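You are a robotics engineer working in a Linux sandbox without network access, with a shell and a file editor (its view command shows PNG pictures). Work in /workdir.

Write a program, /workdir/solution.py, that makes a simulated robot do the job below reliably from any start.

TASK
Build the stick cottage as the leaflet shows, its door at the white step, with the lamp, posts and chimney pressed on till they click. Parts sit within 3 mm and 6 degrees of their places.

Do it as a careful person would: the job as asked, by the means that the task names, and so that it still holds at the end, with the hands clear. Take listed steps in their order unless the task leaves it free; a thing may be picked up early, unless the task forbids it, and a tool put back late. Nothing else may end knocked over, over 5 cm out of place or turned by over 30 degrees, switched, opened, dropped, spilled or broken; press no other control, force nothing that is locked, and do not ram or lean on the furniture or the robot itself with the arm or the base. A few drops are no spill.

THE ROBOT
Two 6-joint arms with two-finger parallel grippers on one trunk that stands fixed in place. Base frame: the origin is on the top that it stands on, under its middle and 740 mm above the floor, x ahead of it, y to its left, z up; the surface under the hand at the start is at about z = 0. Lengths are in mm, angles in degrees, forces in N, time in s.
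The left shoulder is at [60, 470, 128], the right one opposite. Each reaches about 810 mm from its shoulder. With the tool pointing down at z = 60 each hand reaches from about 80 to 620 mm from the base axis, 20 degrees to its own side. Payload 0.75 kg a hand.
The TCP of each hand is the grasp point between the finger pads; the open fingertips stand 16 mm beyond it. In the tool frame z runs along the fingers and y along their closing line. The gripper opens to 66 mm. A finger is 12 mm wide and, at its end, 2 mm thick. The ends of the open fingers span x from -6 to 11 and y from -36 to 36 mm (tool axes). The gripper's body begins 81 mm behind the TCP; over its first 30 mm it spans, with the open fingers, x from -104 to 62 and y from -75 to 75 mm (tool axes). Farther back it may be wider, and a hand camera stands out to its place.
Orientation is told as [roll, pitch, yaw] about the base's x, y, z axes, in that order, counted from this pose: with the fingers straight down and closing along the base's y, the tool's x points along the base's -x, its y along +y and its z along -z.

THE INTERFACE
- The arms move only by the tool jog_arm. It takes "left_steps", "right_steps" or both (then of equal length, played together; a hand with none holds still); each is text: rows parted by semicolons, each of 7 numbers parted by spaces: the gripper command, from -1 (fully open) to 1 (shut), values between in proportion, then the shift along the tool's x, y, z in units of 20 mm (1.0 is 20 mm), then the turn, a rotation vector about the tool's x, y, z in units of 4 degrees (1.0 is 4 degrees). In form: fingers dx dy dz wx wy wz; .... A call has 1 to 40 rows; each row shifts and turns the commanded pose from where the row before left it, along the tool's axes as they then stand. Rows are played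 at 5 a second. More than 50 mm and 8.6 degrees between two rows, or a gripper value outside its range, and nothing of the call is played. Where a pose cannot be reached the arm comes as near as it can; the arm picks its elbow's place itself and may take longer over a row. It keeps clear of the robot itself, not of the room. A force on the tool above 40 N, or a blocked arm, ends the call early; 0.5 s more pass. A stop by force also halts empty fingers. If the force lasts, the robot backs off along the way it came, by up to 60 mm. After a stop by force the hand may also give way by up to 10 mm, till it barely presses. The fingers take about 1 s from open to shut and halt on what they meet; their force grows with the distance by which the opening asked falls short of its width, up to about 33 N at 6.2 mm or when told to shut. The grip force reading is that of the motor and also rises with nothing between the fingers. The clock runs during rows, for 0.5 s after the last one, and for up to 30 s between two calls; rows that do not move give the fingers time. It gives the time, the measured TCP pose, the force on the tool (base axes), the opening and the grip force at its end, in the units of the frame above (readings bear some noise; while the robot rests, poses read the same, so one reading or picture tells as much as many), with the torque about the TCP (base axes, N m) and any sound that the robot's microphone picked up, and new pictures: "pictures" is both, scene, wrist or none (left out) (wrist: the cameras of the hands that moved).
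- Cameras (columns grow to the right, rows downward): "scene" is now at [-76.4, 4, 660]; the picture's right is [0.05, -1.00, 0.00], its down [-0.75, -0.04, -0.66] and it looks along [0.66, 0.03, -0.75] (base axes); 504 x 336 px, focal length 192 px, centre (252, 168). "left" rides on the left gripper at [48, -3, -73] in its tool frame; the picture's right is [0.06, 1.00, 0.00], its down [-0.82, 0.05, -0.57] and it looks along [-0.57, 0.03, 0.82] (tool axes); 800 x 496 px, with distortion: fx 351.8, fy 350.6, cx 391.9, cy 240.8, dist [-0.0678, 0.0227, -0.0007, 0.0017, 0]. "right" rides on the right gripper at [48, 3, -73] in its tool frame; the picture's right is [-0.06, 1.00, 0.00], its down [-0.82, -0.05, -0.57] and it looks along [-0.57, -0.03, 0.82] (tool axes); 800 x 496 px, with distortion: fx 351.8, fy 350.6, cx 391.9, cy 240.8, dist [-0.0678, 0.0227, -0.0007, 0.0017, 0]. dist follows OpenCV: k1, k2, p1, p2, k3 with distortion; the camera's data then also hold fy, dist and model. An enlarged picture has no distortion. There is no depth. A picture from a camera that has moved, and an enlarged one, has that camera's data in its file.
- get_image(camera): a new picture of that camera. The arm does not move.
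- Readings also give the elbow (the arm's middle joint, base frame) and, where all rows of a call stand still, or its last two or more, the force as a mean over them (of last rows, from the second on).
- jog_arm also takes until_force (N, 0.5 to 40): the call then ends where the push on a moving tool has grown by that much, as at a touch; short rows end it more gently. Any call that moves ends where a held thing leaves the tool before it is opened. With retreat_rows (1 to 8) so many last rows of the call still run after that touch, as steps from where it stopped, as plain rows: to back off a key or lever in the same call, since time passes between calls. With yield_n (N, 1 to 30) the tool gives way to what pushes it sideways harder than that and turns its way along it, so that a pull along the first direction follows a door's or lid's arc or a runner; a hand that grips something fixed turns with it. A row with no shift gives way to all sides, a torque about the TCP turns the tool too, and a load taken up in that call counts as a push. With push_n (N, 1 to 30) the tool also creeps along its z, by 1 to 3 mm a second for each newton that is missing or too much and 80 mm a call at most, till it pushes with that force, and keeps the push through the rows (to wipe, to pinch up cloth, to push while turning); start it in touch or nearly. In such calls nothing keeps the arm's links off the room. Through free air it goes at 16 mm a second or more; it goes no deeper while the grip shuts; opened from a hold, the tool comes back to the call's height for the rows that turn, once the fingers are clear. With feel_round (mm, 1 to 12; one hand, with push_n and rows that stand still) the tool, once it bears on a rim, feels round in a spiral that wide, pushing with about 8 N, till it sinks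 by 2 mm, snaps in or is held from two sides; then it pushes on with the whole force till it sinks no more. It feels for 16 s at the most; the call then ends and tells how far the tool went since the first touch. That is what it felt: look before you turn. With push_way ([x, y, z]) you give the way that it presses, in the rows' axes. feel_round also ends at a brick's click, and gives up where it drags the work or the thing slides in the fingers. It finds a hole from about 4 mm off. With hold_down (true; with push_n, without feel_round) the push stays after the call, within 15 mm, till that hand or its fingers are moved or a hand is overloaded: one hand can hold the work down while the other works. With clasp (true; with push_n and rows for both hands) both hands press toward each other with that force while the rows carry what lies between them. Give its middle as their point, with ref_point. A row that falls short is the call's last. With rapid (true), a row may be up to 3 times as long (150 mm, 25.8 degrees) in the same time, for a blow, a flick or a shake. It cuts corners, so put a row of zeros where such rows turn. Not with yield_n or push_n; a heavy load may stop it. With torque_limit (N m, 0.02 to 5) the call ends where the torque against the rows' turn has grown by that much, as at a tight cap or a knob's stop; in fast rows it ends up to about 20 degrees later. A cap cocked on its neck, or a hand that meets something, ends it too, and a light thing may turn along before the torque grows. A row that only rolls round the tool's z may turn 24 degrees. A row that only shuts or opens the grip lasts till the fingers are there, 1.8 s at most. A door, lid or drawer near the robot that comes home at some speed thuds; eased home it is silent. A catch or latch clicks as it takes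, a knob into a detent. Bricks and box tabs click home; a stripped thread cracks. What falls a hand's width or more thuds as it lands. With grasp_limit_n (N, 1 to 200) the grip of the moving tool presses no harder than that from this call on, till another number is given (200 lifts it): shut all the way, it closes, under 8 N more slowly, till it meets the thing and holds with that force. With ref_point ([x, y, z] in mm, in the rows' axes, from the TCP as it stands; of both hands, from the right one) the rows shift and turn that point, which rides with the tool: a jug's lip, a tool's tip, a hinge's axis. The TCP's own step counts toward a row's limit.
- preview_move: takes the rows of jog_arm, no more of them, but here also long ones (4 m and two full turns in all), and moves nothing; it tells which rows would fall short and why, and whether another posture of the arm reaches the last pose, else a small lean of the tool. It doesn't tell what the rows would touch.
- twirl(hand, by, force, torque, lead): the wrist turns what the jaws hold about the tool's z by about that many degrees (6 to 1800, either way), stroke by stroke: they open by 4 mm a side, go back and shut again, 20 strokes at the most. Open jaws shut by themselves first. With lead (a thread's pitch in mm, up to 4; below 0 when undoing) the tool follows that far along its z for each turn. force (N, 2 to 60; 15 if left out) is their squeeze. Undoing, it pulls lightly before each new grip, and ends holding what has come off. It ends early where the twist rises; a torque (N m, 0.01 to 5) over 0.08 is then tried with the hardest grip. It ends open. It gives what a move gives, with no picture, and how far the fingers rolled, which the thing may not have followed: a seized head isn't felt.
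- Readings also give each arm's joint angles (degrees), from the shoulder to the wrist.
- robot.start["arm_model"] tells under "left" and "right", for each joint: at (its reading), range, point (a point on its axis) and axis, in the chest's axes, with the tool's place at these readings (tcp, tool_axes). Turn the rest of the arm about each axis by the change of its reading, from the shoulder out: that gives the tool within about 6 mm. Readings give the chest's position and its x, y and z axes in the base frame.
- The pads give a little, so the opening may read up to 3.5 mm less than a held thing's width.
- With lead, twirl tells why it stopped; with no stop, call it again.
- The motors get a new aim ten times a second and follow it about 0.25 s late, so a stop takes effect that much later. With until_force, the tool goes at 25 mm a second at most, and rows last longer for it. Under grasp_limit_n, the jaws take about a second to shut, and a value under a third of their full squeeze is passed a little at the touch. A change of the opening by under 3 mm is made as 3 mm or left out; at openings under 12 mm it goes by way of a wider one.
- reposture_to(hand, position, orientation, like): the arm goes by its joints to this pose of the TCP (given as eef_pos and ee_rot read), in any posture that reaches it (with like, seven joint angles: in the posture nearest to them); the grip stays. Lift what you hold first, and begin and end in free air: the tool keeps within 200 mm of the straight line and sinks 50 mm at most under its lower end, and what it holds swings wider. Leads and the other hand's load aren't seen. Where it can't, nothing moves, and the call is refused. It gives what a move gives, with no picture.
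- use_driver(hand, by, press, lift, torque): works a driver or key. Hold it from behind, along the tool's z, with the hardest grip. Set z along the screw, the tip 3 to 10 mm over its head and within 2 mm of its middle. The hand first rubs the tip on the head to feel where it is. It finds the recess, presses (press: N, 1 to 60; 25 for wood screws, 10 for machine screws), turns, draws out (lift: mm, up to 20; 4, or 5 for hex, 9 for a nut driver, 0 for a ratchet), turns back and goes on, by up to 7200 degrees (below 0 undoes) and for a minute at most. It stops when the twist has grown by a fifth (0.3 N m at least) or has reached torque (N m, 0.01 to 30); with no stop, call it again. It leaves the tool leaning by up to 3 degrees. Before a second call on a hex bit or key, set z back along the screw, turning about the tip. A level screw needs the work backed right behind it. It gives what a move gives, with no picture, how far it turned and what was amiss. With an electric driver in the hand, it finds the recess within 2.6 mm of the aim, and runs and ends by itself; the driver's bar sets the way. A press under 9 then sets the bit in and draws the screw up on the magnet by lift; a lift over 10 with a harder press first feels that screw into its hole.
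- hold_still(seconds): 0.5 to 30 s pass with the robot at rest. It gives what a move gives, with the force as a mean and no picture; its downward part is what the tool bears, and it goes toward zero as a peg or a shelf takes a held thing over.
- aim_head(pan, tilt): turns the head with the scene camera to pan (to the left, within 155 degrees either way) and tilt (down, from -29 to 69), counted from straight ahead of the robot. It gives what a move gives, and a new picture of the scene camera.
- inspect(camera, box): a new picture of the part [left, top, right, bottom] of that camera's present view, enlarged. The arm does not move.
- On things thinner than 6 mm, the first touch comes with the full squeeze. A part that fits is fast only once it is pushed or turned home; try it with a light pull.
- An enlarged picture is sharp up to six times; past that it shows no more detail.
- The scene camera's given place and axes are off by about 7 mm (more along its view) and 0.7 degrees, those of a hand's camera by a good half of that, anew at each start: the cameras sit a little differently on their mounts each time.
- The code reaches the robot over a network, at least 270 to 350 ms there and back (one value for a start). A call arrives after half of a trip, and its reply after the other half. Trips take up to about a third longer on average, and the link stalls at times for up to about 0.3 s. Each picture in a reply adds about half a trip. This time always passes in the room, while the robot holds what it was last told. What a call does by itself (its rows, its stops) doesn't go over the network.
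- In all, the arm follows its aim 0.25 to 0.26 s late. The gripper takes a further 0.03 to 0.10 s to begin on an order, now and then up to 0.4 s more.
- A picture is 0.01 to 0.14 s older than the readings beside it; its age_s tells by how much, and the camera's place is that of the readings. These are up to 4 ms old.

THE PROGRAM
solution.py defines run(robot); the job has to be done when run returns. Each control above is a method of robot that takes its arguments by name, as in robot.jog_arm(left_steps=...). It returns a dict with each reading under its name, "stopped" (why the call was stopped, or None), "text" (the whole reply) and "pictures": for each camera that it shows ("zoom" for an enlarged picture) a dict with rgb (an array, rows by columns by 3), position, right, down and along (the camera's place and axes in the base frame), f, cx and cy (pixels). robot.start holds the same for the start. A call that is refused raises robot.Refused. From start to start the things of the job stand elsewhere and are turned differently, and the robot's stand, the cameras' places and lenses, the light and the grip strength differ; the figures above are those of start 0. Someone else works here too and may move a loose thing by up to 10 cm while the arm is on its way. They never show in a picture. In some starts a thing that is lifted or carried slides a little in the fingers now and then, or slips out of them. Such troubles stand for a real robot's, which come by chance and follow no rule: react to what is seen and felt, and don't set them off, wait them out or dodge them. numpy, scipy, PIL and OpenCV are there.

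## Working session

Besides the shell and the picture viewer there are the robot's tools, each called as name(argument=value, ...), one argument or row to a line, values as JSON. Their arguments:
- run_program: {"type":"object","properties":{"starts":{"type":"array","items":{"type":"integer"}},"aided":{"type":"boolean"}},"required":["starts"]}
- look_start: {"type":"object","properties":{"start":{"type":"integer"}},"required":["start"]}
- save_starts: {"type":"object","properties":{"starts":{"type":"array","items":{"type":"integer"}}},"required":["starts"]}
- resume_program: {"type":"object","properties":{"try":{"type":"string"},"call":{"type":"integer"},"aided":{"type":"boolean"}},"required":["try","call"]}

Start 0 reads:
time: 0.0
left_eef_pos: [341.7, 89.2, 257.0]
left_ee_rot: [1.1, 0.7, -0.4]
left_contact_force: [-0.3, -0.4, 0.1]
left_torque: [0.06, 0.02, 0.0]
left_gripper_width: 66.0
left_grasp_force: 0.0
left_joint angles: [53.5, 27.8, 0.0, 44.6, 0.0, 109.0, 53.1]
left_elbow: [174.1, 315.2, 366.0]
right_eef_pos: [334.8, -249.5, 258.7]
right_ee_rot: [-0.7, 0.9, 0.4]
right_contact_force: [0.5, 0.1, 0.2]
right_torque: [-0.03, 0.04, -0.02]
right_gripper_width: 66.0
right_grasp_force: 0.1
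right_joint angles: [38.7, -0.4, 0.0, 84.6, 0.0, 96.9, 38.3]
right_elbow: [105.2, -433.9, 427.9]
chest position: [-0.2, -0.0, 128.1]
chest axes: [[1.0, 0.0004, 0.0], [-0.0004, 1.0, 0.0], [0.0, 0.0, 1.0]]
head pan, tilt: [2.7, 48.6]
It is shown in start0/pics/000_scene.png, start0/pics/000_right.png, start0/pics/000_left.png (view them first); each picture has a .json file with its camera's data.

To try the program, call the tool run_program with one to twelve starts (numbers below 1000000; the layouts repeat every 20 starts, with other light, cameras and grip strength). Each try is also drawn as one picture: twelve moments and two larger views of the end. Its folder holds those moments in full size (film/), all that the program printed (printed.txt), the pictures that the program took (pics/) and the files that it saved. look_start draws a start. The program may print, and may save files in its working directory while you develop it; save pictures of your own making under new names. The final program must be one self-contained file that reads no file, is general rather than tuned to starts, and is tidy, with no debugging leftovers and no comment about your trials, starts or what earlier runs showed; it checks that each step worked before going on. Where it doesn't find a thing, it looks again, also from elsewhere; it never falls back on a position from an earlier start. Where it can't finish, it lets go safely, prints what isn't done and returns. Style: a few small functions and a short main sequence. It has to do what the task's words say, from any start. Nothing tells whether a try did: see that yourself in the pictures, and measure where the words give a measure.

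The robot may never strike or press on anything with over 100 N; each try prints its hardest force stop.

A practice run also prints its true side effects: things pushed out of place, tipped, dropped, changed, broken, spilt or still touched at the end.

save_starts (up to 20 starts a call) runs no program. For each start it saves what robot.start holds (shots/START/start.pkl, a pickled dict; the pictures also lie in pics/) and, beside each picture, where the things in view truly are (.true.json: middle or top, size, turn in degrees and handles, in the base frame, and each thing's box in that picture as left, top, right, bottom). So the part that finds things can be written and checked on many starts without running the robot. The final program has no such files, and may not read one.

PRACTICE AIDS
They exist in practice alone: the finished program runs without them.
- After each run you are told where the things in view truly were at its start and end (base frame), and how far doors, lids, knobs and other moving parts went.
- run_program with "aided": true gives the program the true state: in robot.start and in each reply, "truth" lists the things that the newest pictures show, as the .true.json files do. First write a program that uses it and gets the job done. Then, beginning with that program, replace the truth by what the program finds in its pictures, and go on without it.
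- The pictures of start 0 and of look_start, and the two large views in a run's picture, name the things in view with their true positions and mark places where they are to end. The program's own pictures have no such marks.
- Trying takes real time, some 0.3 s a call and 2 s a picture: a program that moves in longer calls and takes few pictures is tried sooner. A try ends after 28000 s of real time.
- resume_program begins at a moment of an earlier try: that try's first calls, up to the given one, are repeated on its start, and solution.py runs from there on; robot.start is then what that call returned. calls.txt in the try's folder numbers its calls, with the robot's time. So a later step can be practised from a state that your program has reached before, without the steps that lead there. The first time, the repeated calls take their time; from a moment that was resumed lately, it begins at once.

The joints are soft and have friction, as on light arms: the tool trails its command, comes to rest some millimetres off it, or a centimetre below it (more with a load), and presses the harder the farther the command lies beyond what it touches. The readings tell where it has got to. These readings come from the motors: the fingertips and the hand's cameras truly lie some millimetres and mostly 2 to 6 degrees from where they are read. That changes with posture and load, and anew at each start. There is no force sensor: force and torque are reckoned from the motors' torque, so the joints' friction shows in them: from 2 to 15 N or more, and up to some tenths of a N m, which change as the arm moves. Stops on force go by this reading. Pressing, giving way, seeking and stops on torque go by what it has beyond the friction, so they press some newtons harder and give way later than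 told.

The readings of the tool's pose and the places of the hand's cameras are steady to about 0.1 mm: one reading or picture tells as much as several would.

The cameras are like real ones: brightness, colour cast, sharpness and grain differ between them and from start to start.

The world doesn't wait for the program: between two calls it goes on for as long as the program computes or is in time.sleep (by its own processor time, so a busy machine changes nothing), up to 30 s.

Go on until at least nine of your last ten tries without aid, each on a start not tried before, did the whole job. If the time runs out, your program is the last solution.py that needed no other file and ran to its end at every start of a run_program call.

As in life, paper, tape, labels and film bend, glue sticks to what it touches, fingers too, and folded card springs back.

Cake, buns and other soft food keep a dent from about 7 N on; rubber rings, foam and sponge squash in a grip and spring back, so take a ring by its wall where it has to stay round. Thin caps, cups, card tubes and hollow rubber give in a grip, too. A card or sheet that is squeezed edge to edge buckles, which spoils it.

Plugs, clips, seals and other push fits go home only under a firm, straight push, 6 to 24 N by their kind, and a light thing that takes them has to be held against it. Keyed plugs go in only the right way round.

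```bash
cd /workdir; ls -laR . | head -50; for f in start0/pics/*.json; do echo $f; cat $f; echo; done; nproc; free -g
```

```text
.:
total 16
drwxr-xr-x  4 agent agent 4096 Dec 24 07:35 .
drwxr-xr-x 22 root  root  4096 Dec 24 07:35 ..
drwxr-xr-x  2 agent agent 4096 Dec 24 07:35 pics
drwxr-xr-x  3 agent agent 4096 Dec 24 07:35 start0

./pics:
total 8
drwxr-xr-x 2 agent agent 4096 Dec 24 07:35 .
drwxr-xr-x 4 agent agent 4096 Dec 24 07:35 ..

./start0:
total 12
drwxr-xr-x 3 agent agent 4096 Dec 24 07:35 .
drwxr-xr-x 4 agent agent 4096 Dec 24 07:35 ..
drwxr-xr-x 2 agent agent 4096 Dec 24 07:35 pics

./start0/pics:
total 1424
drwxr-xr-x 2 agent agent   4096 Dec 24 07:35 .
drwxr-xr-x 3 agent agent   4096 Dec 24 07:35 ..
-rw-r--r-- 1 agent agent    272 Jan  1  1970 000_left.json
-rw-r--r-- 1 agent agent 574305 Jan  1  1970 000_left.png
-rw-r--r-- 1 agent agent    276 Jan  1  1970 000_right.json
-rw-r--r-- 1 agent agent 557623 Jan  1  1970 000_right.png
-rw-r--r-- 1 agent agent    192 Jan  1  1970 000_scene.json
-rw-r--r-- 1 agent agent 296175 Jan  1  1970 000_scene.png
start0/pics/000_left.json
{"position": [295.6, 84.0, 330.9], "right": [-0.053, 0.9984, 0.0192], "down": [0.8243, 0.0329, 0.5652], "along": [0.5637, 0.0458, -0.8247], "f": 351.8, "cx": 391.9, "cy": 240.8, "fy": 350.6, "dist": [-0.0678, 0.0227, -0.0007, 0.0017, 0], "model": "radial", "age_s": 0.032}
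start0/pics/000_right.json
{"position": [288.9, -245.6, 332.6], "right": [0.0536, 0.9985, -0.0133], "down": [0.8261, -0.0369, 0.5623], "along": [0.561, -0.0411, -0.8268], "f": 351.8, "cx": 391.9, "cy": 240.8, "fy": 350.6, "dist": [-0.0678, 0.0227, -0.0007, 0.0017, 0], "model": "radial", "age_s": 0.025}
start0/pics/000_scene.json
{"position": [-76.4, 4.0, 660.0], "right": [0.0483, -0.9988, 0.0], "down": [-0.7487, -0.0362, -0.6619], "along": [0.6611, 0.0319, -0.7496], "f": 192.0, "cx": 252.0, "cy": 168.0, "age_s": 0.05}
2
               total        used        free      shared  buff/cache   available
Mem:               3           0           3           0           0           3
Swap:              0           0           0
```

View /workdir/start0/pics/000_scene.png

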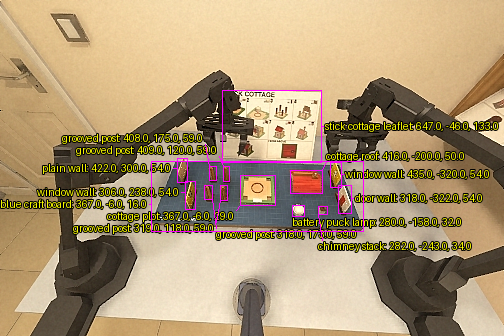

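View /workdir/start0/pics/000_right.png

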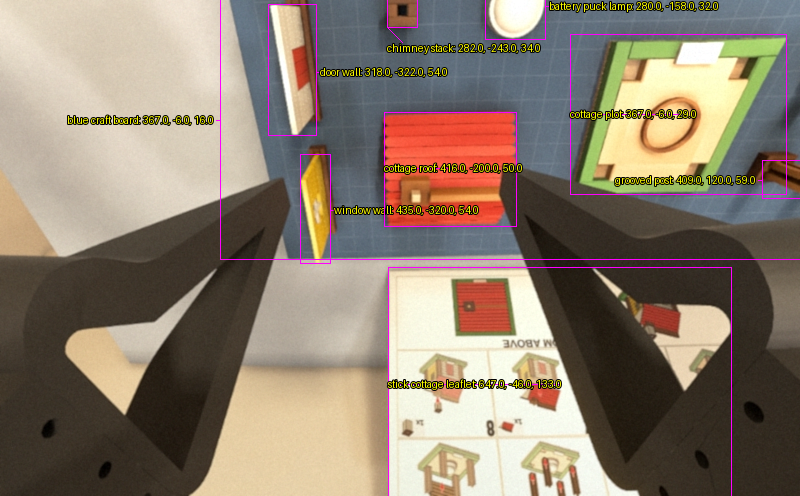

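View /workdir/start0/pics/000_left.png

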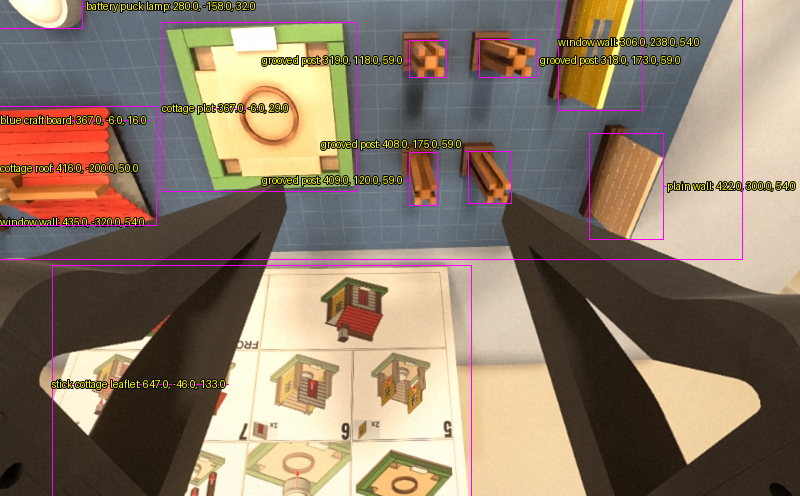

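save_starts(
  starts=[0,1,2,3,4,5,6,7,8,9,10,11,12,13,14,15,16,17,18,19],
)

```text
shots/0: start.pkl, pics/000_scene.true.json, pics/000_right.true.json, pics/000_left.true.json
shots/1: start.pkl, pics/000_scene.true.json, pics/000_right.true.json, pics/000_left.true.json
shots/2: start.pkl, pics/000_scene.true.json, pics/000_right.true.json, pics/000_left.true.json
shots/3: start.pkl, pics/000_scene.true.json, pics/000_right.true.json, pics/000_left.true.json
shots/4: start.pkl, pics/000_scene.true.json, pics/000_right.true.json, pics/000_left.true.json
shots/5: start.pkl, pics/000_scene.true.json, pics/000_right.true.json, pics/000_left.true.json
shots/6: start.pkl, pics/000_scene.true.json, pics/000_right.true.json, pics/000_left.true.json
shots/7: start.pkl, pics/000_scene.true.json, pics/000_right.true.json, pics/000_left.true.json
shots/8: start.pkl, pics/000_scene.true.json, pics/000_right.true.json, pics/000_left.true.json
shots/9: start.pkl, pics/000_scene.true.json, pics/000_right.true.json, pics/000_left.true.json
shots/10: start.pkl, pics/000_scene.true.json, pics/000_right.true.json, pics/000_left.true.json
shots/11: start.pkl, pics/000_scene.true.json, pics/000_right.true.json, pics/000_left.true.json
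shots/12: start.pkl, pics/000_scene.true.json, pics/000_right.true.json, pics/000_left.true.json
shots/13: start.pkl, pics/000_scene.true.json, pics/000_right.true.json, pics/000_left.true.json
shots/14: start.pkl, pics/000_scene.true.json, pics/000_right.true.json, pics/000_left.true.json
shots/15: start.pkl, pics/000_scene.true.json, pics/000_right.true.json, pics/000_left.true.json
shots/16: start.pkl, pics/000_scene.true.json, pics/000_right.true.json, pics/000_left.true.json
shots/17: start.pkl, pics/000_scene.true.json, pics/000_right.true.json, pics/000_left.true.json
shots/18: start.pkl, pics/000_scene.true.json, pics/000_right.true.json, pics/000_left.true.json
shots/19: start.pkl, pics/000_scene.true.json, pics/000_right.true.json, pics/000_left.true.json
```

look_start(
  start=1,
)

```text
time: 0.0
left_eef_pos: [337.9, 102.5, 228.1]
left_ee_rot: [1.1, 0.8, -0.2]
left_contact_force: [0.5, -0.2, 0.3]
left_torque: [-0.02, 0.05, 0.03]
left_gripper_width: 66.1
left_grasp_force: 0.0
left_joint angles: [52.9, 22.2, 0.0, 59.2, 0.0, 99.9, 52.7]
left_elbow: [162.0, 336.0, 382.9]
right_eef_pos: [322.3, -142.7, 229.4]
right_ee_rot: [-0.9, 0.8, 0.4]
right_contact_force: [-0.2, 0.6, 0.5]
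right_torque: [0.0, 0.01, -0.04]
right_gripper_width: 66.1
right_grasp_force: 0.0
right_joint angles: [51.3, 12.8, 0.0, 73.1, 0.1, 95.4, 50.8]
right_elbow: [137.9, -373.0, 407.0]
chest position: [-0.1, -0.1, 128.0]
chest axes: [[1.0, 0.0004, 0.0], [-0.0004, 1.0, 0.0], [0.0, 0.0, 1.0]]
head pan, tilt: [-4.1, 55.3]
pictures: runs/002_start1/pics/000_scene.png, runs/002_start1/pics/000_right.png, runs/002_start1/pics/000_left.png
```

```bash
cd /workdir; cat shots/0/pics/000_scene.true.json; echo; python3 -c "
import pickle
d=pickle.load(open('shots/0/start.pkl','rb'))
for k,v in d.items():
    if k=='pictures':
        for c,p in v.items(): print(c,{a:(b if a!='rgb' else b.shape) for a,b in p.items()})
    else: print(k,':',v)
"; python3 -V; pip list 2>/dev/null
```

```text
{"time_s": 0.0, "things": [{"name": "cottage plot", "centre": [367.0, -6.0, 29.0], "size": [132.0, 132.0, 19.0], "yaw": -89.0, "tilt": 0, "foot_top_z": [19.0, 38.0], "box": [240, 175, 275, 205]}, {"name": "plain wall", "centre": [422.0, 300.0, 54.0], "size": [81.0, 4.0, 70.0], "yaw": 1.0, "tilt": 0, "foot_top_z": [19.0, 89.0], "box": [177, 158, 187, 182]}, {"name": "window wall", "centre": [306.0, 238.0, 54.0], "size": [81.0, 4.0, 70.0], "yaw": 1.0, "tilt": 0, "foot_top_z": [19.0, 89.0], "box": [185, 181, 195, 209]}, {"name": "window wall", "centre": [435.0, -320.0, 54.0], "size": [81.0, 4.0, 70.0], "yaw": 1.0, "tilt": 0, "foot_top_z": [19.0, 89.0], "box": [330, 162, 341, 187]}, {"name": "door wall", "centre": [318.0, -322.0, 54.0], "size": [81.0, 4.0, 70.0], "yaw": 1.0, "tilt": 0, "foot_top_z": [19.0, 89.0], "box": [338, 185, 351, 213]}, {"name": "cottage roof", "centre": [416.0, -200.0, 50.0], "size": [110.0, 112.0, 61.0], "yaw": -89.0, "tilt": 0, "foot_top_z": [19.0, 80.0], "box": [290, 170, 322, 193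]}, {"name": "battery puck lamp", "centre": [280.0, -158.0, 32.0], "size": [40.0, 40.0, 26.0], "yaw": -89.0, "tilt": 0, "foot_top_z": [19.0, 45.0], "box": [292, 205, 304, 216]}, {"name": "grooved post", "centre": [319.0, 118.0, 59.0], "size": [16.0, 16.0, 80.0], "yaw": -89.0, "tilt": 0, "foot_top_z": [19.0, 99.0], "box": [220, 185, 227, 200]}, {"name": "grooved post", "centre": [409.0, 120.0, 59.0], "size": [16.0, 16.0, 80.0], "yaw": -89.0, "tilt": 0, "foot_top_z": [19.0, 99.0], "box": [223, 166, 229, 181]}, {"name": "grooved post", "centre": [318.0, 173.0, 59.0], "size": [16.0, 16.0, 80.0], "yaw": -89.0, "tilt": 0, "foot_top_z": [19.0, 99.0], "box": [204, 185, 212, 199]}, {"name": "grooved post", "centre": [408.0, 175.0, 59.0], "size": [16.0, 16.0, 80.0], "yaw": -89.0, "tilt": 0, "foot_top_z": [19.0, 99.0], "box": [209, 166, 216, 180]}, {"name": "chimney stack", "centre": [282.0, -243.0, 34.0], "size": [21.0, 21.0, 30.0], "yaw": -89.0, "tilt": 0, "foot_top_z": [19.0, 49.0], "box": [318, 206, 327, 214]}, {"name": "blue craft board", "centre": [367.0, -6.0, 16.0], "size": [740.0, 300.0, 31.0], "yaw": -89.0, "tilt": 0, "foot_top_z": [0.0, 31.0], "box": [151, 161, 363, 231]}, {"name": "stick cottage leaflet", "centre": [647.0, -46.0, 133.0], "size": [420.0, 193.0, 265.0], "yaw": -90.0, "tilt": 0, "foot_top_z": [0.0, 265.0], "box": [222, 90, 321, 162]}]}
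stopped : None
text : time: 0.0
left_eef_pos: [341.7, 89.2, 257.0]
left_ee_rot: [1.1, 0.7, -0.4]
left_contact_force: [-0.3, -0.4, 0.1]
left_torque: [0.06, 0.02, 0.0]
left_gripper_width: 66.0
left_grasp_force: 0.0
left_joint angles: [53.5, 27.8, 0.0, 44.6, 0.0, 109.0, 53.1]
left_elbow: [174.1, 315.2, 366.0]
right_eef_pos: [334.8, -249.5, 258.7]
right_ee_rot: [-0.7, 0.9, 0.4]
right_contact_force: [0.5, 0.1, 0.2]
right_torque: [-0.03, 0.04, -0.02]
right_gripper_width: 66.0
right_grasp_force: 0.1
right_joint angles: [38.7, -0.4, 0.0, 84.6, 0.0, 96.9, 38.3]
right_elbow: [105.2, -433.9, 427.9]
chest position: [-0.2, -0.0, 128.1]
chest axes: [[1.0, 0.0004, 0.0], [-0.0004, 1.0, 0.0], [0.0, 0.0, 1.0]]
head pan, tilt: [2.7, 48.6]
time : 0.0
left_eef_pos : [341.7, 89.2, 257.0]
left_ee_rot : [1.1, 0.7, -0.4]
left_contact_force : [-0.3, -0.4, 0.1]
left_torque : [0.06, 0.02, 0.0]
left_gripper_width : 66.0
left_grasp_force : 0.0
left_joint angles : [53.5, 27.8, 0.0, 44.6, 0.0, 109.0, 53.1]
left_elbow : [174.1, 315.2, 366.0]
right_eef_pos : [334.8, -249.5, 258.7]
right_ee_rot : [-0.7, 0.9, 0.4]
right_contact_force : [0.5, 0.1, 0.2]
right_torque : [-0.03, 0.04, -0.02]
right_gripper_width : 66.0
right_grasp_force : 0.1
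right_joint angles : [38.7, -0.4, 0.0, 84.6, 0.0, 96.9, 38.3]
right_elbow : [105.2, -433.9, 427.9]
chest position : [-0.2, -0.0, 128.1]
chest axes : [[1.0, 0.0004, 0.0], [-0.0004, 1.0, 0.0], [0.0, 0.0, 1.0]]
head pan, tilt : [2.7, 48.6]
scene {'position': array([-76.4,   4. , 660. ]), 'right': array([ 0.0483, -0.9988,  0.    ]), 'down': array([-0.7487, -0.0362, -0.6619]), 'along': array([ 0.6611,  0.0319, -0.7496]), 'f': 192.0, 'cx': 252.0, 'cy': 168.0, 'age_s': 0.05, 'rgb': (336, 504, 3)}
right {'position': array([ 288.9, -245.6,  332.6]), 'right': array([ 0.0536,  0.9985, -0.0133]), 'down': array([ 0.8261, -0.0369,  0.5623]), 'along': array([ 0.561 , -0.0411, -0.8268]), 'f': 351.8, 'cx': 391.9, 'cy': 240.8, 'fy': 350.6, 'dist': array([-0.0678,  0.0227, -0.0007,  0.0017,  0.    ]), 'model': 'radial', 'age_s': 0.025, 'rgb': (496, 800, 3)}
left {'position': array([295.6,  84. , 330.9]), 'right': array([-0.053 ,  0.9984,  0.0192]), 'down': array([0.8243, 0.0329, 0.5652]), 'along': array([ 0.5637,  0.0458, -0.8247]), 'f': 351.8, 'cx': 391.9, 'cy': 240.8, 'fy': 350.6, 'dist': array([-0.0678,  0.0227, -0.0007,  0.0017,  0.    ]), 'model': 'radial', 'age_s': 0.032, 'rgb': (496, 800, 3)}
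arm_model : {'left': {'at': [53.52, 27.77, 0.0, 44.58, -0.01, 108.96, 53.07], 'range': [[-175.0, 175.0], [-104.0, 70.0], [0.0, 0.0], [2.0, 178.0], [-175.0, 175.0], [-105.0, 126.0], [-175.0, 175.0]], 'point': [[60.0, 470.0, -48.0], [60.0, 470.0, 0.0], [60.0, 470.0, 0.0], [174.4, 315.2, 237.7], [287.8, 162.0, 298.4], [344.4, 85.4, 328.7], [343.0, 87.3, 224.0]], 'axis': [[0.0, 0.0, -1.0], [0.804, 0.5946, 0.0], [0.0, 0.0, 0.0], [0.804, 0.5946, 0.0], [-0.5666, 0.7662, -0.3033], [0.804, 0.5946, 0.0002], [0.0134, -0.0185, 0.9997]], 'slides': [False, False, False, False, False, False, False], 'tcp': [341.8, 89.1, 129.0], 'tool_axes': [[-0.9999, 0.0067, 0.0127], [0.007, 0.9998, 0.0184], [-0.0126, 0.0185, -0.9997]]}, 'right': {'at': [38.72, -0.36, 0.0, 84.62, 0.04, 96.92, 38.34], 'range': [[-175.0, 175.0], [-104.0, 70.0], [0.0, 0.0], [2.0, 178.0], [-175.0, 175.0], [-105.0, 126.0], [-175.0, 175.0]], 'point': [[60.0, -470.0, -48.0], [60.0, -470.0, 0.0], [60.0, -470.0, 0.0], [105.0, -433.9, 300.4], [260.2, -309.5, 320.4], [337.9, -247.2, 330.4], [336.1, -248.5, 225.7]], 'axis': [[0.0, 0.0, 1.0], [-0.6255, 0.7802, 0.0], [0.0, 0.0, 0.0], [-0.6255, 0.7802, 0.0], [0.7763, 0.6224, 0.1001], [-0.6256, 0.7802, 0.0007], [-0.0165, -0.0123, -0.9998]], 'slides': [False, False, False, False, False, False, False], 'tcp': [334.7, -249.7, 130.7], 'tool_axes': [[-0.9999, -0.0059, 0.0158], [-0.0061, 0.9999, -0.0122], [-0.0157, -0.0123, -0.9998]]}}
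Python 3.13.15
```

View /workdir/runs/002_start1/pics/000_scene.png

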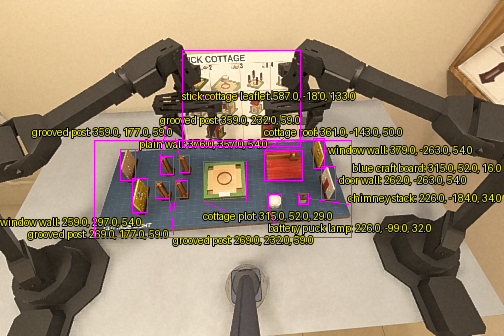

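View /workdir/shots/1/pics/000_left.png

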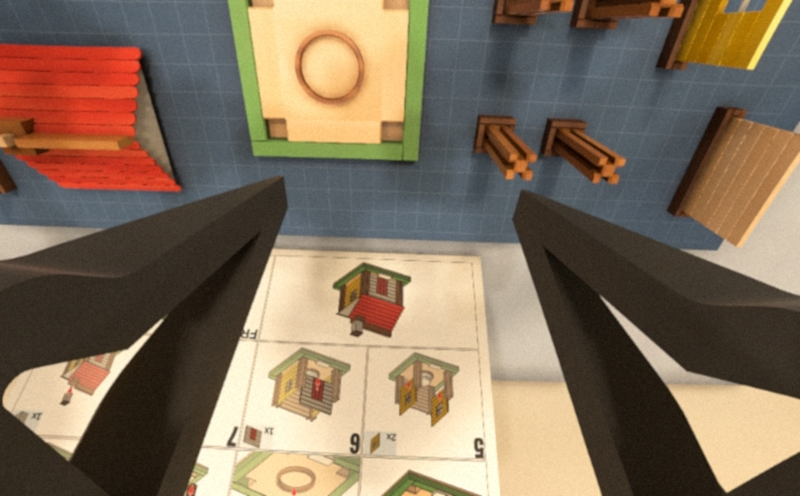

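```bash
cd /workdir; cat > /tmp/lay.py <<'E'
import json,pickle,numpy as np
from PIL import Image
ims=[]
for s in range(20):
    T={}
    t=json.load(open(f'shots/{s}/pics/000_scene.true.json'))['things']
    d=pickle.load(open(f'shots/{s}/start.pkl','rb'))
    p=[x for x in t if x['name']=='cottage plot'][0]
    b=[x for x in t if x['name']=='blue craft board'][0]
    a=np.radians(b['yaw']+90); R=np.array([[np.cos(a),np.sin(a)],[-np.sin(a),np.cos(a)]])
    print(s,'board',b['centre'],b['yaw'],b['size'],'plot',p['centre'],p['yaw'],p['size'], 'L',d['left_eef_pos'],'R',d['right_eef_pos'],d['head pan, tilt'], d['chest position'])
    o=[]
    for x in t:
        if x in (p,b): continue
        q=R@(np.array(x['centre'][:2])-b['centre'][:2])
        o.append('%s(%.0f,%.0f,%.0f|%.0f)'%(x['name'].split()[0][:4] if 'roof' not in x['name'] else 'roof',q[0],q[1],x['centre'][2],x['yaw']-b['yaw']))
    print('    ',' '.join(o))
    ims.append(d['pictures']['scene']['rgb'])
M=np.vstack([np.hstack([i[70:290,80:430] for i in ims[r*4:r*4+4]]) for r in range(5)])
Image.fromarray(M).save('/tmp/m.png')
E
python3 /tmp/lay.py
```

```text
0 board [367.0, -6.0, 16.0] -89.0 [740.0, 300.0, 31.0] plot [367.0, -6.0, 29.0] -89.0 [132.0, 132.0, 19.0] L [341.7, 89.2, 257.0] R [334.8, -249.5, 258.7] [2.7, 48.6] [-0.2, -0.0, 128.1]
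     plai(60,305,54|90) wind(-57,245,54|90) wind(63,-315,54|90) door(-55,-315,54|90) roof(46,-195,50|0) batt(-90,-150,32|0) groo(-46,125,59|0) groo(44,125,59|0) groo(-46,180,59|0) groo(44,180,59|0) chim(-89,-235,34|0) stic(279,-45,133|-1)
1 board [315.0, 52.0, 16.0] -90.0 [740.0, 300.0, 31.0] plot [315.0, 52.0, 29.0] -90.0 [132.0, 132.0, 19.0] L [337.9, 102.5, 228.1] R [322.3, -142.7, 229.4] [-4.1, 55.3] [-0.1, -0.1, 128.0]
     plai(61,305,54|90) wind(-56,245,54|90) wind(64,-315,54|90) door(-53,-315,54|90) roof(46,-195,50|0) batt(-89,-151,32|0) groo(-46,125,59|0) groo(44,125,59|0) groo(-46,180,59|0) groo(44,180,59|0) chim(-89,-236,34|0) stic(272,-70,133|0)
2 board [317.0, 17.0, 16.0] -89.0 [740.0, 300.0, 31.0] plot [317.0, 17.0, 29.0] -89.0 [132.0, 132.0, 19.0] L [345.6, 72.4, 227.7] R [339.6, -244.2, 272.8] [2.6, 55.9] [-0.0, -0.0, 128.0]
     plai(63,305,54|90) wind(-54,245,54|90) wind(62,-315,54|90) door(-56,-315,54|90) roof(45,-196,50|0) batt(-90,-150,32|0) groo(-45,125,59|0) groo(45,124,59|0) groo(-44,180,59|0) groo(46,179,59|0) chim(-90,-235,34|0) stic(272,-6,133|-1)
3 board [364.0, -70.0, 16.0] -90.0 [740.0, 300.0, 31.0] plot [364.0, -70.0, 29.0] -90.0 [132.0, 132.0, 19.0] L [286.2, 28.6, 228.1] R [303.3, -342.7, 358.2] [-13.9, 57.5] [0.1, -0.0, 128.0]
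     plai(62,305,54|90) wind(-55,245,54|90) wind(62,-315,54|90) door(-55,-315,54|90) roof(45,-195,50|0) batt(-90,-150,32|0) groo(-45,125,59|0) groo(45,125,59|0) groo(-45,180,59|0) groo(45,180,59|0) chim(-90,-235,34|0) stic(279,-25,133|2)
4 board [364.0, 80.0, 16.0] -90.0 [740.0, 300.0, 31.0] plot [364.0, 80.0, 29.0] -90.0 [132.0, 132.0, 19.0] L [311.0, 168.4, 230.0] R [279.4, -68.5, 269.2] [20.5, 57.2] [0.0, -0.0, 128.1]
     plai(62,305,54|90) wind(-55,245,54|90) wind(62,-315,54|90) door(-55,-315,54|90) roof(45,-195,50|0) batt(-90,-150,32|0) groo(-45,125,59|0) groo(45,125,59|0) groo(-45,180,59|0) groo(45,180,59|0) chim(-90,-235,34|0) stic(274,-98,133|1)
5 board [264.0, -20.0, 16.0] -90.0 [740.0, 300.0, 31.0] plot [264.0, -20.0, 29.0] -90.0 [132.0, 132.0, 19.0] L [348.3, 54.9, 227.6] R [324.3, -264.1, 230.9] [1.5, 63.6] [-0.1, -0.0, 128.0]
     plai(62,305,54|90) wind(-55,245,54|90) wind(62,-315,54|90) door(-55,-315,54|90) roof(45,-195,50|0) batt(-90,-150,32|0) groo(-45,125,59|0) groo(45,125,59|0) groo(-45,180,59|0) groo(45,180,59|0) chim(-90,-235,34|0) stic(282,13,133|-1)
6 board [364.0, -20.0, 16.0] -90.0 [740.0, 300.0, 31.0] plot [364.0, -20.0, 29.0] -90.0 [132.0, 132.0, 19.0] L [283.9, 51.7, 277.3] R [293.7, -197.6, 267.8] [-7.9, 54.8] [0.1, 0.0, 128.0]
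     plai(62,305,54|90) wind(-55,245,54|90) wind(62,-315,54|90) door(-55,-315,54|90) roof(45,-195,50|0) batt(-90,-150,32|0) groo(-45,125,59|0) groo(45,125,59|0) groo(-45,180,59|0) groo(45,180,59|0) chim(-90,-235,34|0) stic(274,-10,133|-3)
7 board [264.0, 30.0, 16.0] -90.0 [740.0, 300.0, 31.0] plot [264.0, 30.0, 29.0] -90.0 [132.0, 132.0, 19.0] L [280.9, 67.7, 279.8] R [320.0, -149.3, 229.3] [6.3, 52.3] [0.1, 0.0, 128.2]
     plai(62,305,54|90) wind(-55,245,54|90) wind(62,-315,54|90) door(-55,-315,54|90) roof(45,-195,50|0) batt(-90,-150,32|0) groo(-45,125,59|0) groo(45,125,59|0) groo(-45,180,59|0) groo(45,180,59|0) chim(-90,-235,34|0) stic(273,-27,133|2)
8 board [264.0, -20.0, 16.0] -90.0 [740.0, 300.0, 31.0] plot [264.0, -20.0, 29.0] -90.0 [132.0, 132.0, 19.0] L [288.1, 6.1, 228.6] R [342.5, -238.7, 230.5] [-9.5, 63.8] [-0.1, 0.0, 128.0]
     plai(62,305,54|90) wind(-55,245,54|90) wind(62,-315,54|90) door(-55,-315,54|90) roof(45,-195,50|0) batt(-90,-150,32|0) groo(-45,125,59|0) groo(45,125,59|0) groo(-45,180,59|0) groo(45,180,59|0) chim(-90,-235,34|0) stic(284,21,133|1)
9 board [314.0, 80.0, 16.0] -90.0 [740.0, 300.0, 31.0] plot [314.0, 80.0, 29.0] -90.0 [132.0, 132.0, 19.0] L [300.5, 186.5, 255.3] R [332.5, -117.4, 229.1] [4.7, 56.5] [-0.2, 0.0, 128.1]
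     plai(62,305,54|90) wind(-55,245,54|90) wind(62,-315,54|90) door(-55,-315,54|90) roof(45,-195,50|0) batt(-90,-150,32|0) groo(-45,125,59|0) groo(45,125,59|0) groo(-45,180,59|0) groo(45,180,59|0) chim(-90,-235,34|0) stic(275,0,133|0)
10 board [314.0, -20.0, 16.0] -90.0 [740.0, 300.0, 31.0] plot [314.0, -20.0, 29.0] -90.0 [132.0, 132.0, 19.0] L [349.3, 47.5, 228.0] R [352.1, -224.1, 230.2] [-1.4, 49.6] [0.1, 0.2, 128.1]
     plai(62,305,54|90) wind(-55,245,54|90) wind(62,-315,54|90) door(-55,-315,54|90) roof(45,-195,50|0) batt(-90,-150,32|0) groo(-45,125,59|0) groo(45,125,59|0) groo(-45,180,59|0) groo(45,180,59|0) chim(-90,-235,34|0) stic(281,11,133|-2)
11 board [364.0, 30.0, 16.0] -90.0 [740.0, 300.0, 31.0] plot [364.0, 30.0, 29.0] -90.0 [132.0, 132.0, 19.0] L [325.0, 138.4, 229.5] R [301.8, -184.3, 294.4] [-3.7, 56.6] [0.0, -0.1, 128.0]
     plai(62,305,54|90) wind(-55,245,54|90) wind(62,-315,54|90) door(-55,-315,54|90) roof(45,-195,50|0) batt(-90,-150,32|0) groo(-45,125,59|0) groo(45,125,59|0) groo(-45,180,59|0) groo(45,180,59|0) chim(-90,-235,34|0) stic(277,35,133|4)
12 board [367.0, 65.0, 16.0] -89.0 [740.0, 300.0, 31.0] plot [367.0, 65.0, 29.0] -89.0 [132.0, 132.0, 19.0] L [316.0, 159.0, 229.7] R [332.7, -113.4, 228.4] [5.8, 46.8] [-0.2, 0.0, 128.0]
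     plai(60,305,54|90) wind(-57,244,54|90) wind(65,-315,54|90) door(-53,-316,54|90) roof(47,-195,50|0) batt(-89,-151,32|0) groo(-46,125,59|0) groo(44,125,59|0) groo(-46,179,59|0) groo(44,180,59|0) chim(-88,-235,34|0) stic(279,-12,133|0)
13 board [364.0, 80.0, 16.0] -90.0 [740.0, 300.0, 31.0] plot [364.0, 80.0, 29.0] -90.0 [132.0, 132.0, 19.0] L [313.2, 163.5, 230.2] R [336.0, -103.2, 228.6] [4.6, 48.2] [-0.3, 0.1, 127.9]
     plai(62,305,54|90) wind(-55,245,54|90) wind(62,-315,54|90) door(-55,-315,54|90) roof(45,-195,50|0) batt(-90,-150,32|0) groo(-45,125,59|0) groo(45,125,59|0) groo(-45,180,59|0) groo(45,180,59|0) chim(-90,-235,34|0) stic(283,98,133|1)
14 board [314.0, 30.0, 16.0] -90.0 [740.0, 300.0, 31.0] plot [314.0, 30.0, 29.0] -90.0 [132.0, 132.0, 19.0] L [331.6, 122.5, 263.5] R [309.0, -171.3, 229.6] [12.3, 53.5] [0.1, 0.1, 127.9]
     plai(62,305,54|90) wind(-55,245,54|90) wind(62,-315,54|90) door(-55,-315,54|90) roof(45,-195,50|0) batt(-90,-150,32|0) groo(-45,125,59|0) groo(45,125,59|0) groo(-45,180,59|0) groo(45,180,59|0) chim(-90,-235,34|0) stic(285,7,133|0)
15 board [214.0, -20.0, 16.0] -90.0 [740.0, 300.0, 31.0] plot [214.0, -20.0, 29.0] -90.0 [132.0, 132.0, 19.0] L [286.5, 25.2, 227.7] R [349.7, -377.5, 264.6] [-13.6, 59.8] [-0.0, -0.1, 128.2]
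     plai(62,305,54|90) wind(-55,245,54|90) wind(62,-315,54|90) door(-55,-315,54|90) roof(45,-195,50|0) batt(-90,-150,32|0) groo(-45,125,59|0) groo(45,125,59|0) groo(-45,180,59|0) groo(45,180,59|0) chim(-90,-235,34|0) stic(276,-45,133|-2)
16 board [314.0, 30.0, 16.0] -90.0 [740.0, 300.0, 31.0] plot [314.0, 30.0, 29.0] -90.0 [132.0, 132.0, 19.0] L [274.6, 90.1, 273.2] R [317.4, -152.8, 229.6] [9.9, 52.4] [-0.2, 0.0, 127.9]
     plai(62,305,54|90) wind(-55,245,54|90) wind(62,-315,54|90) door(-55,-315,54|90) roof(45,-195,50|0) batt(-90,-150,32|0) groo(-45,125,59|0) groo(45,125,59|0) groo(-45,180,59|0) groo(45,180,59|0) chim(-90,-235,34|0) stic(271,-20,133|0)
17 board [314.0, 30.0, 16.0] -90.0 [740.0, 300.0, 31.0] plot [314.0, 30.0, 29.0] -90.0 [132.0, 132.0, 19.0] L [326.6, 134.8, 229.0] R [294.3, -197.1, 292.2] [-0.4, 60.9] [0.0, -0.1, 128.2]
     plai(62,305,54|90) wind(-55,245,54|90) wind(62,-315,54|90) door(-55,-315,54|90) roof(45,-195,50|0) batt(-90,-150,32|0) groo(-45,125,59|0) groo(45,125,59|0) groo(-45,180,59|0) groo(45,180,59|0) chim(-90,-235,34|0) stic(276,-21,133|3)
18 board [364.0, -20.0, 16.0] -90.0 [740.0, 300.0, 31.0] plot [364.0, -20.0, 29.0] -90.0 [132.0, 132.0, 19.0] L [286.4, 26.1, 227.9] R [302.2, -183.4, 285.1] [-3.7, 48.7] [0.0, -0.0, 128.0]
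     plai(62,305,54|90) wind(-55,245,54|90) wind(62,-315,54|90) door(-55,-315,54|90) roof(45,-195,50|0) batt(-90,-150,32|0) groo(-45,125,59|0) groo(45,125,59|0) groo(-45,180,59|0) groo(45,180,59|0) chim(-90,-235,34|0) stic(266,-15,133|1)
19 board [216.0, 39.0, 16.0] -89.0 [740.0, 300.0, 31.0] plot [216.0, 39.0, 29.0] -89.0 [132.0, 132.0, 19.0] L [331.3, 123.0, 229.0] R [324.8, -136.6, 229.0] [4.4, 63.0] [-0.0, -0.0, 128.1]
     plai(64,305,54|90) wind(-54,245,54|90) wind(60,-315,54|90) door(-58,-315,54|90) roof(44,-196,50|0) batt(-92,-149,32|0) groo(-45,125,59|0) groo(45,124,59|0) groo(-44,180,59|0) groo(46,179,59|0) chim(-92,-234,34|0) stic(279,-30,133|1)
```

View /tmp/m.png

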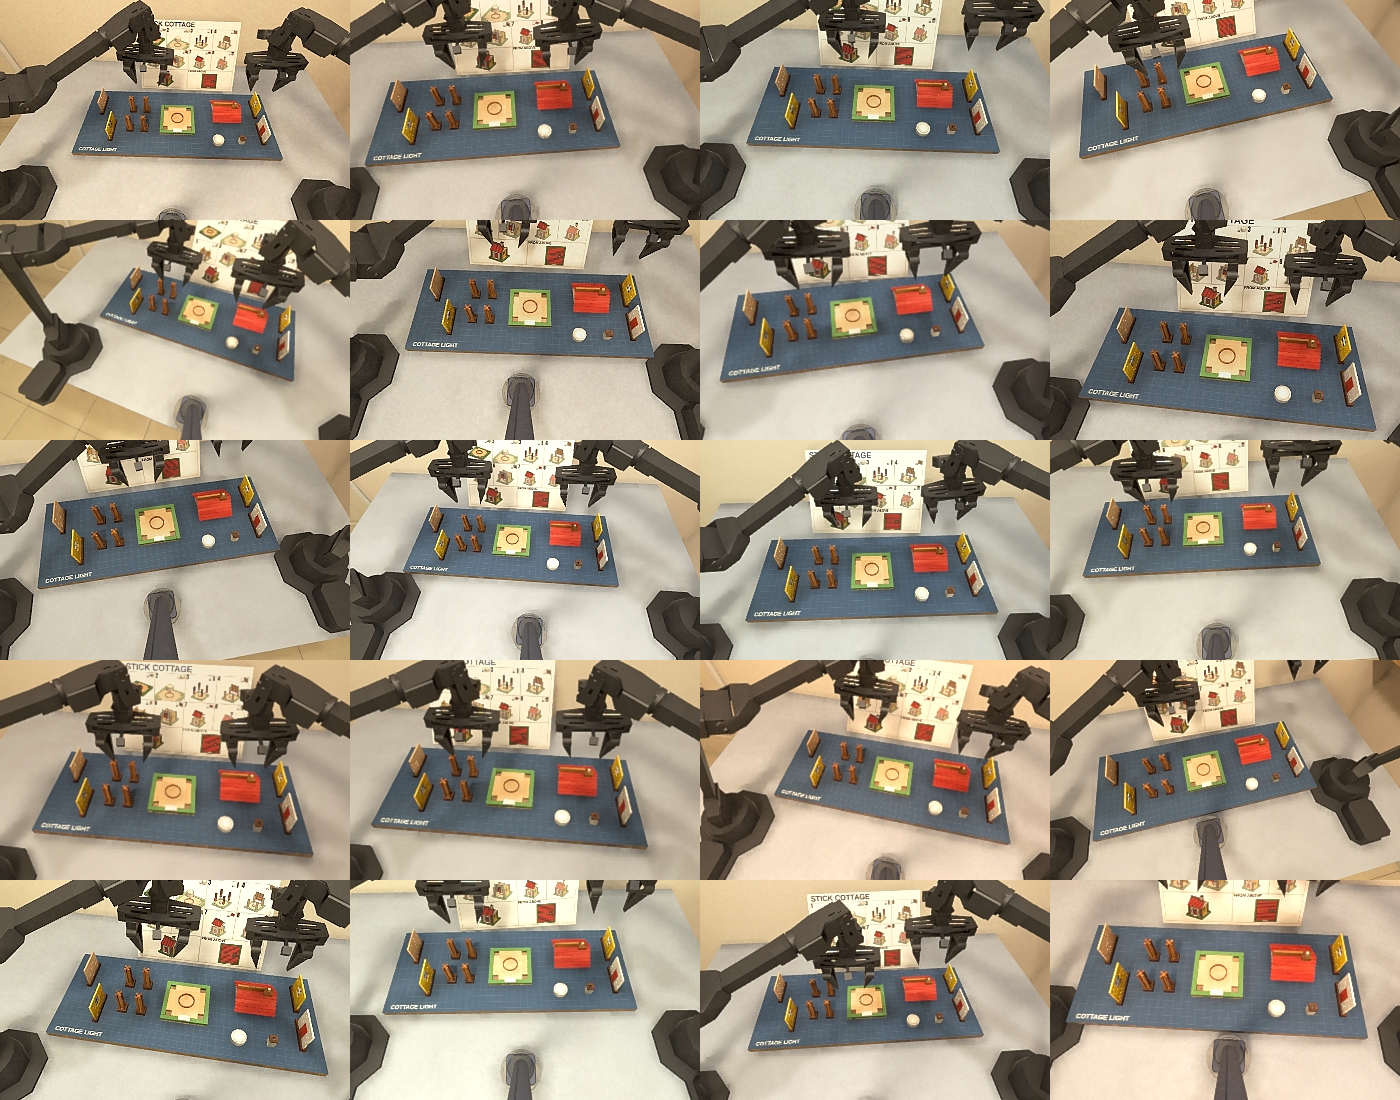

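```bash
cd /workdir; cat > solution.py <<'E'
import numpy as np
from PIL import Image
def show(r,h):
    print(r['time'], r['stopped'], {k:r[k] for k in r if k.startswith(h)})
def run(robot):
    r=robot.start
    print(r['text'])
    r=robot.reposture_to(hand='left',position=[300,330,260],orientation=[0,0,0]); print(r['text'])
    r=robot.reposture_to(hand='right',position=[300,-330,260],orientation=[0,0,0]); print(r['text'])
    r=robot.aim_head(pan=-3,tilt=40)
    for b in ([190,90,330,215],[195,100,265,150],[255,100,325,150],[195,140,265,190],[255,140,325,190],[200,190,284,246]):
        r=robot.inspect(camera='scene',box=b); print(r['text'], {k:(v if k!='rgb' else v.shape) for k,v in r['pictures']['zoom'].items()})
    r=robot.reposture_to(hand='right',position=[350,-45,230],orientation=[0,-100,0]); print(r['text'])
    r=robot.get_image(camera='right')
    r=robot.inspect(camera='right',box=[150,0,650,310])
    print({k:(v if k!='rgb' else v.shape) for k,v in r['pictures']['zoom'].items()})
E
```

```text
(no output)
```

run_program(
  starts=[0],
  aided=true,
)

```text
start 0: the program crashed; ended at 8 s after 10 calls; force stops 0; side effects: none; picture: runs/003_start0/film.png
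truly, at the start (base frame, mm): cottage plot middle [367.0, -6.0, 29.0], turned -89.0 degrees; plain wall middle [422.0, 300.0, 54.0], turned 1.0 degrees; window wall middle [306.0, 238.0, 54.0], turned 1.0 degrees; window wall middle [435.0, -320.0, 54.0], turned 1.0 degrees; door wall middle [318.0, -322.0, 54.0], turned 1.0 degrees; cottage roof middle [416.0, -200.0, 50.0], turned -89.0 degrees; battery puck lamp middle [280.0, -158.0, 32.0], turned -89.0 degrees; grooved post middle [319.0, 118.0, 59.0], turned -89.0 degrees; grooved post middle [409.0, 120.0, 59.0], turned -89.0 degrees; grooved post middle [318.0, 173.0, 59.0], turned -89.0 degrees; grooved post middle [408.0, 175.0, 59.0], turned -89.0 degrees; chimney stack middle [282.0, -243.0, 34.0], turned -89.0 degrees; blue craft board middle [367.0, -6.0, 16.0], turned -89.0 degrees; stick cottage leaflet middle [647.0, -46.0, 133.0], turned -90.0 degrees
truly, at the end (base frame, mm): cottage plot middle [367.0, -6.0, 29.0], turned -89.0 degrees; plain wall middle [422.0, 300.0, 54.0], turned 1.0 degrees; window wall middle [306.0, 238.0, 54.0], turned 1.0 degrees; window wall middle [435.0, -320.0, 54.0], turned 1.0 degrees; door wall middle [318.0, -322.0, 54.0], turned 1.0 degrees; cottage roof middle [416.0, -200.0, 50.0], turned -89.0 degrees; battery puck lamp middle [280.0, -158.0, 32.0], turned -89.0 degrees; grooved post middle [319.0, 118.0, 59.0], turned -89.0 degrees; grooved post middle [409.0, 120.0, 59.0], turned -89.0 degrees; grooved post middle [318.0, 173.0, 59.0], turned -89.0 degrees; grooved post middle [408.0, 175.0, 59.0], turned -89.0 degrees; chimney stack middle [282.0, -243.0, 34.0], turned -89.0 degrees; blue craft board middle [367.0, -6.0, 16.0], turned -89.0 degrees
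, 0.0], [0.0, 1.0, 0.0], [0.0, 0.0, 1.0]]
head pan, tilt: [2.7, 48.6]
2.69 times; it has an f, cx and cy of its own {'position': array([-68.8,  -4.7, 673.1]), 'right': array([-0.0513, -0.9987,  0.    ]), 'down': array([-0.6423,  0.033 , -0.7657]), 'along': array([ 0.7647, -0.0392, -0.6432]), 'f': 516.1, 'cx': 230.5, 'cy': 209.7, 'age_s': 0.032, 'rgb': (336, 504, 3)}
6.72 times; it has an f, cx and cy of its own {'position': array([-68.8,  -4.7, 673.1]), 'right': array([-0.0513, -0.9987,  0.    ]), 'down': array([-0.6423,  0.033 , -0.7657]), 'along': array([ 0.7647, -0.0392, -0.6432]), 'f': 1290.2, 'cx': 399.8, 'cy': 457.0, 'age_s': 0.033, 'rgb': (336, 504, 3)}
6.72 times; it has an f, cx and cy of its own {'position': array([-68.8,  -4.7, 673.1]), 'right': array([-0.0513, -0.9987,  0.    ]), 'down': array([-0.6423,  0.033 , -0.7657]), 'along': array([ 0.7647, -0.0392, -0.6432]), 'f': 1290.2, 'cx': -3.4, 'cy': 457.0, 'age_s': 0.048, 'rgb': (336, 504, 3)}
6.72 times; it has an f, cx and cy of its own {'position': array([-68.8,  -4.7, 673.1]), 'right': array([-0.0513, -0.9987,  0.    ]), 'down': array([-0.6423,  0.033 , -0.7657]), 'along': array([ 0.7647, -0.0392, -0.6432]), 'f': 1290.2, 'cx': 399.8, 'cy': 188.2, 'age_s': 0.023, 'rgb': (336, 504, 3)}
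6.72 times; it has an f, cx and cy of its own {'position': array([-68.8,  -4.7, 673.1]), 'right': array([-0.0513, -0.9987,  0.    ]), 'down': array([-0.6423,  0.033 , -0.7657]), 'along': array([ 0.7647, -0.0392, -0.6432]), 'f': 1290.2, 'cx': -3.4, 'cy': 188.2, 'age_s': 0.038, 'rgb': (336, 504, 3)}
6.00 times; it has an f, cx and cy of its own {'position': array([-68.8,  -4.7, 673.1]), 'right': array([-0.0513, -0.9987,  0.    ]), 'down': array([-0.6423,  0.033 , -0.7657]), 'along': array([ 0.7647, -0.0392, -0.6432]), 'f': 1151.9, 'cx': 312.0, 'cy': -132.0, 'age_s': 0.033, 'rgb': (336, 504, 3)}
Traceback (most recent call last):
  File "solution.py", line 13, in run
    r=robot.reposture_to(hand='right',position=[350,-45,230],orientation=[0,-100,0]); print(r['text'])
Refused: it found no way there; nothing moved
```

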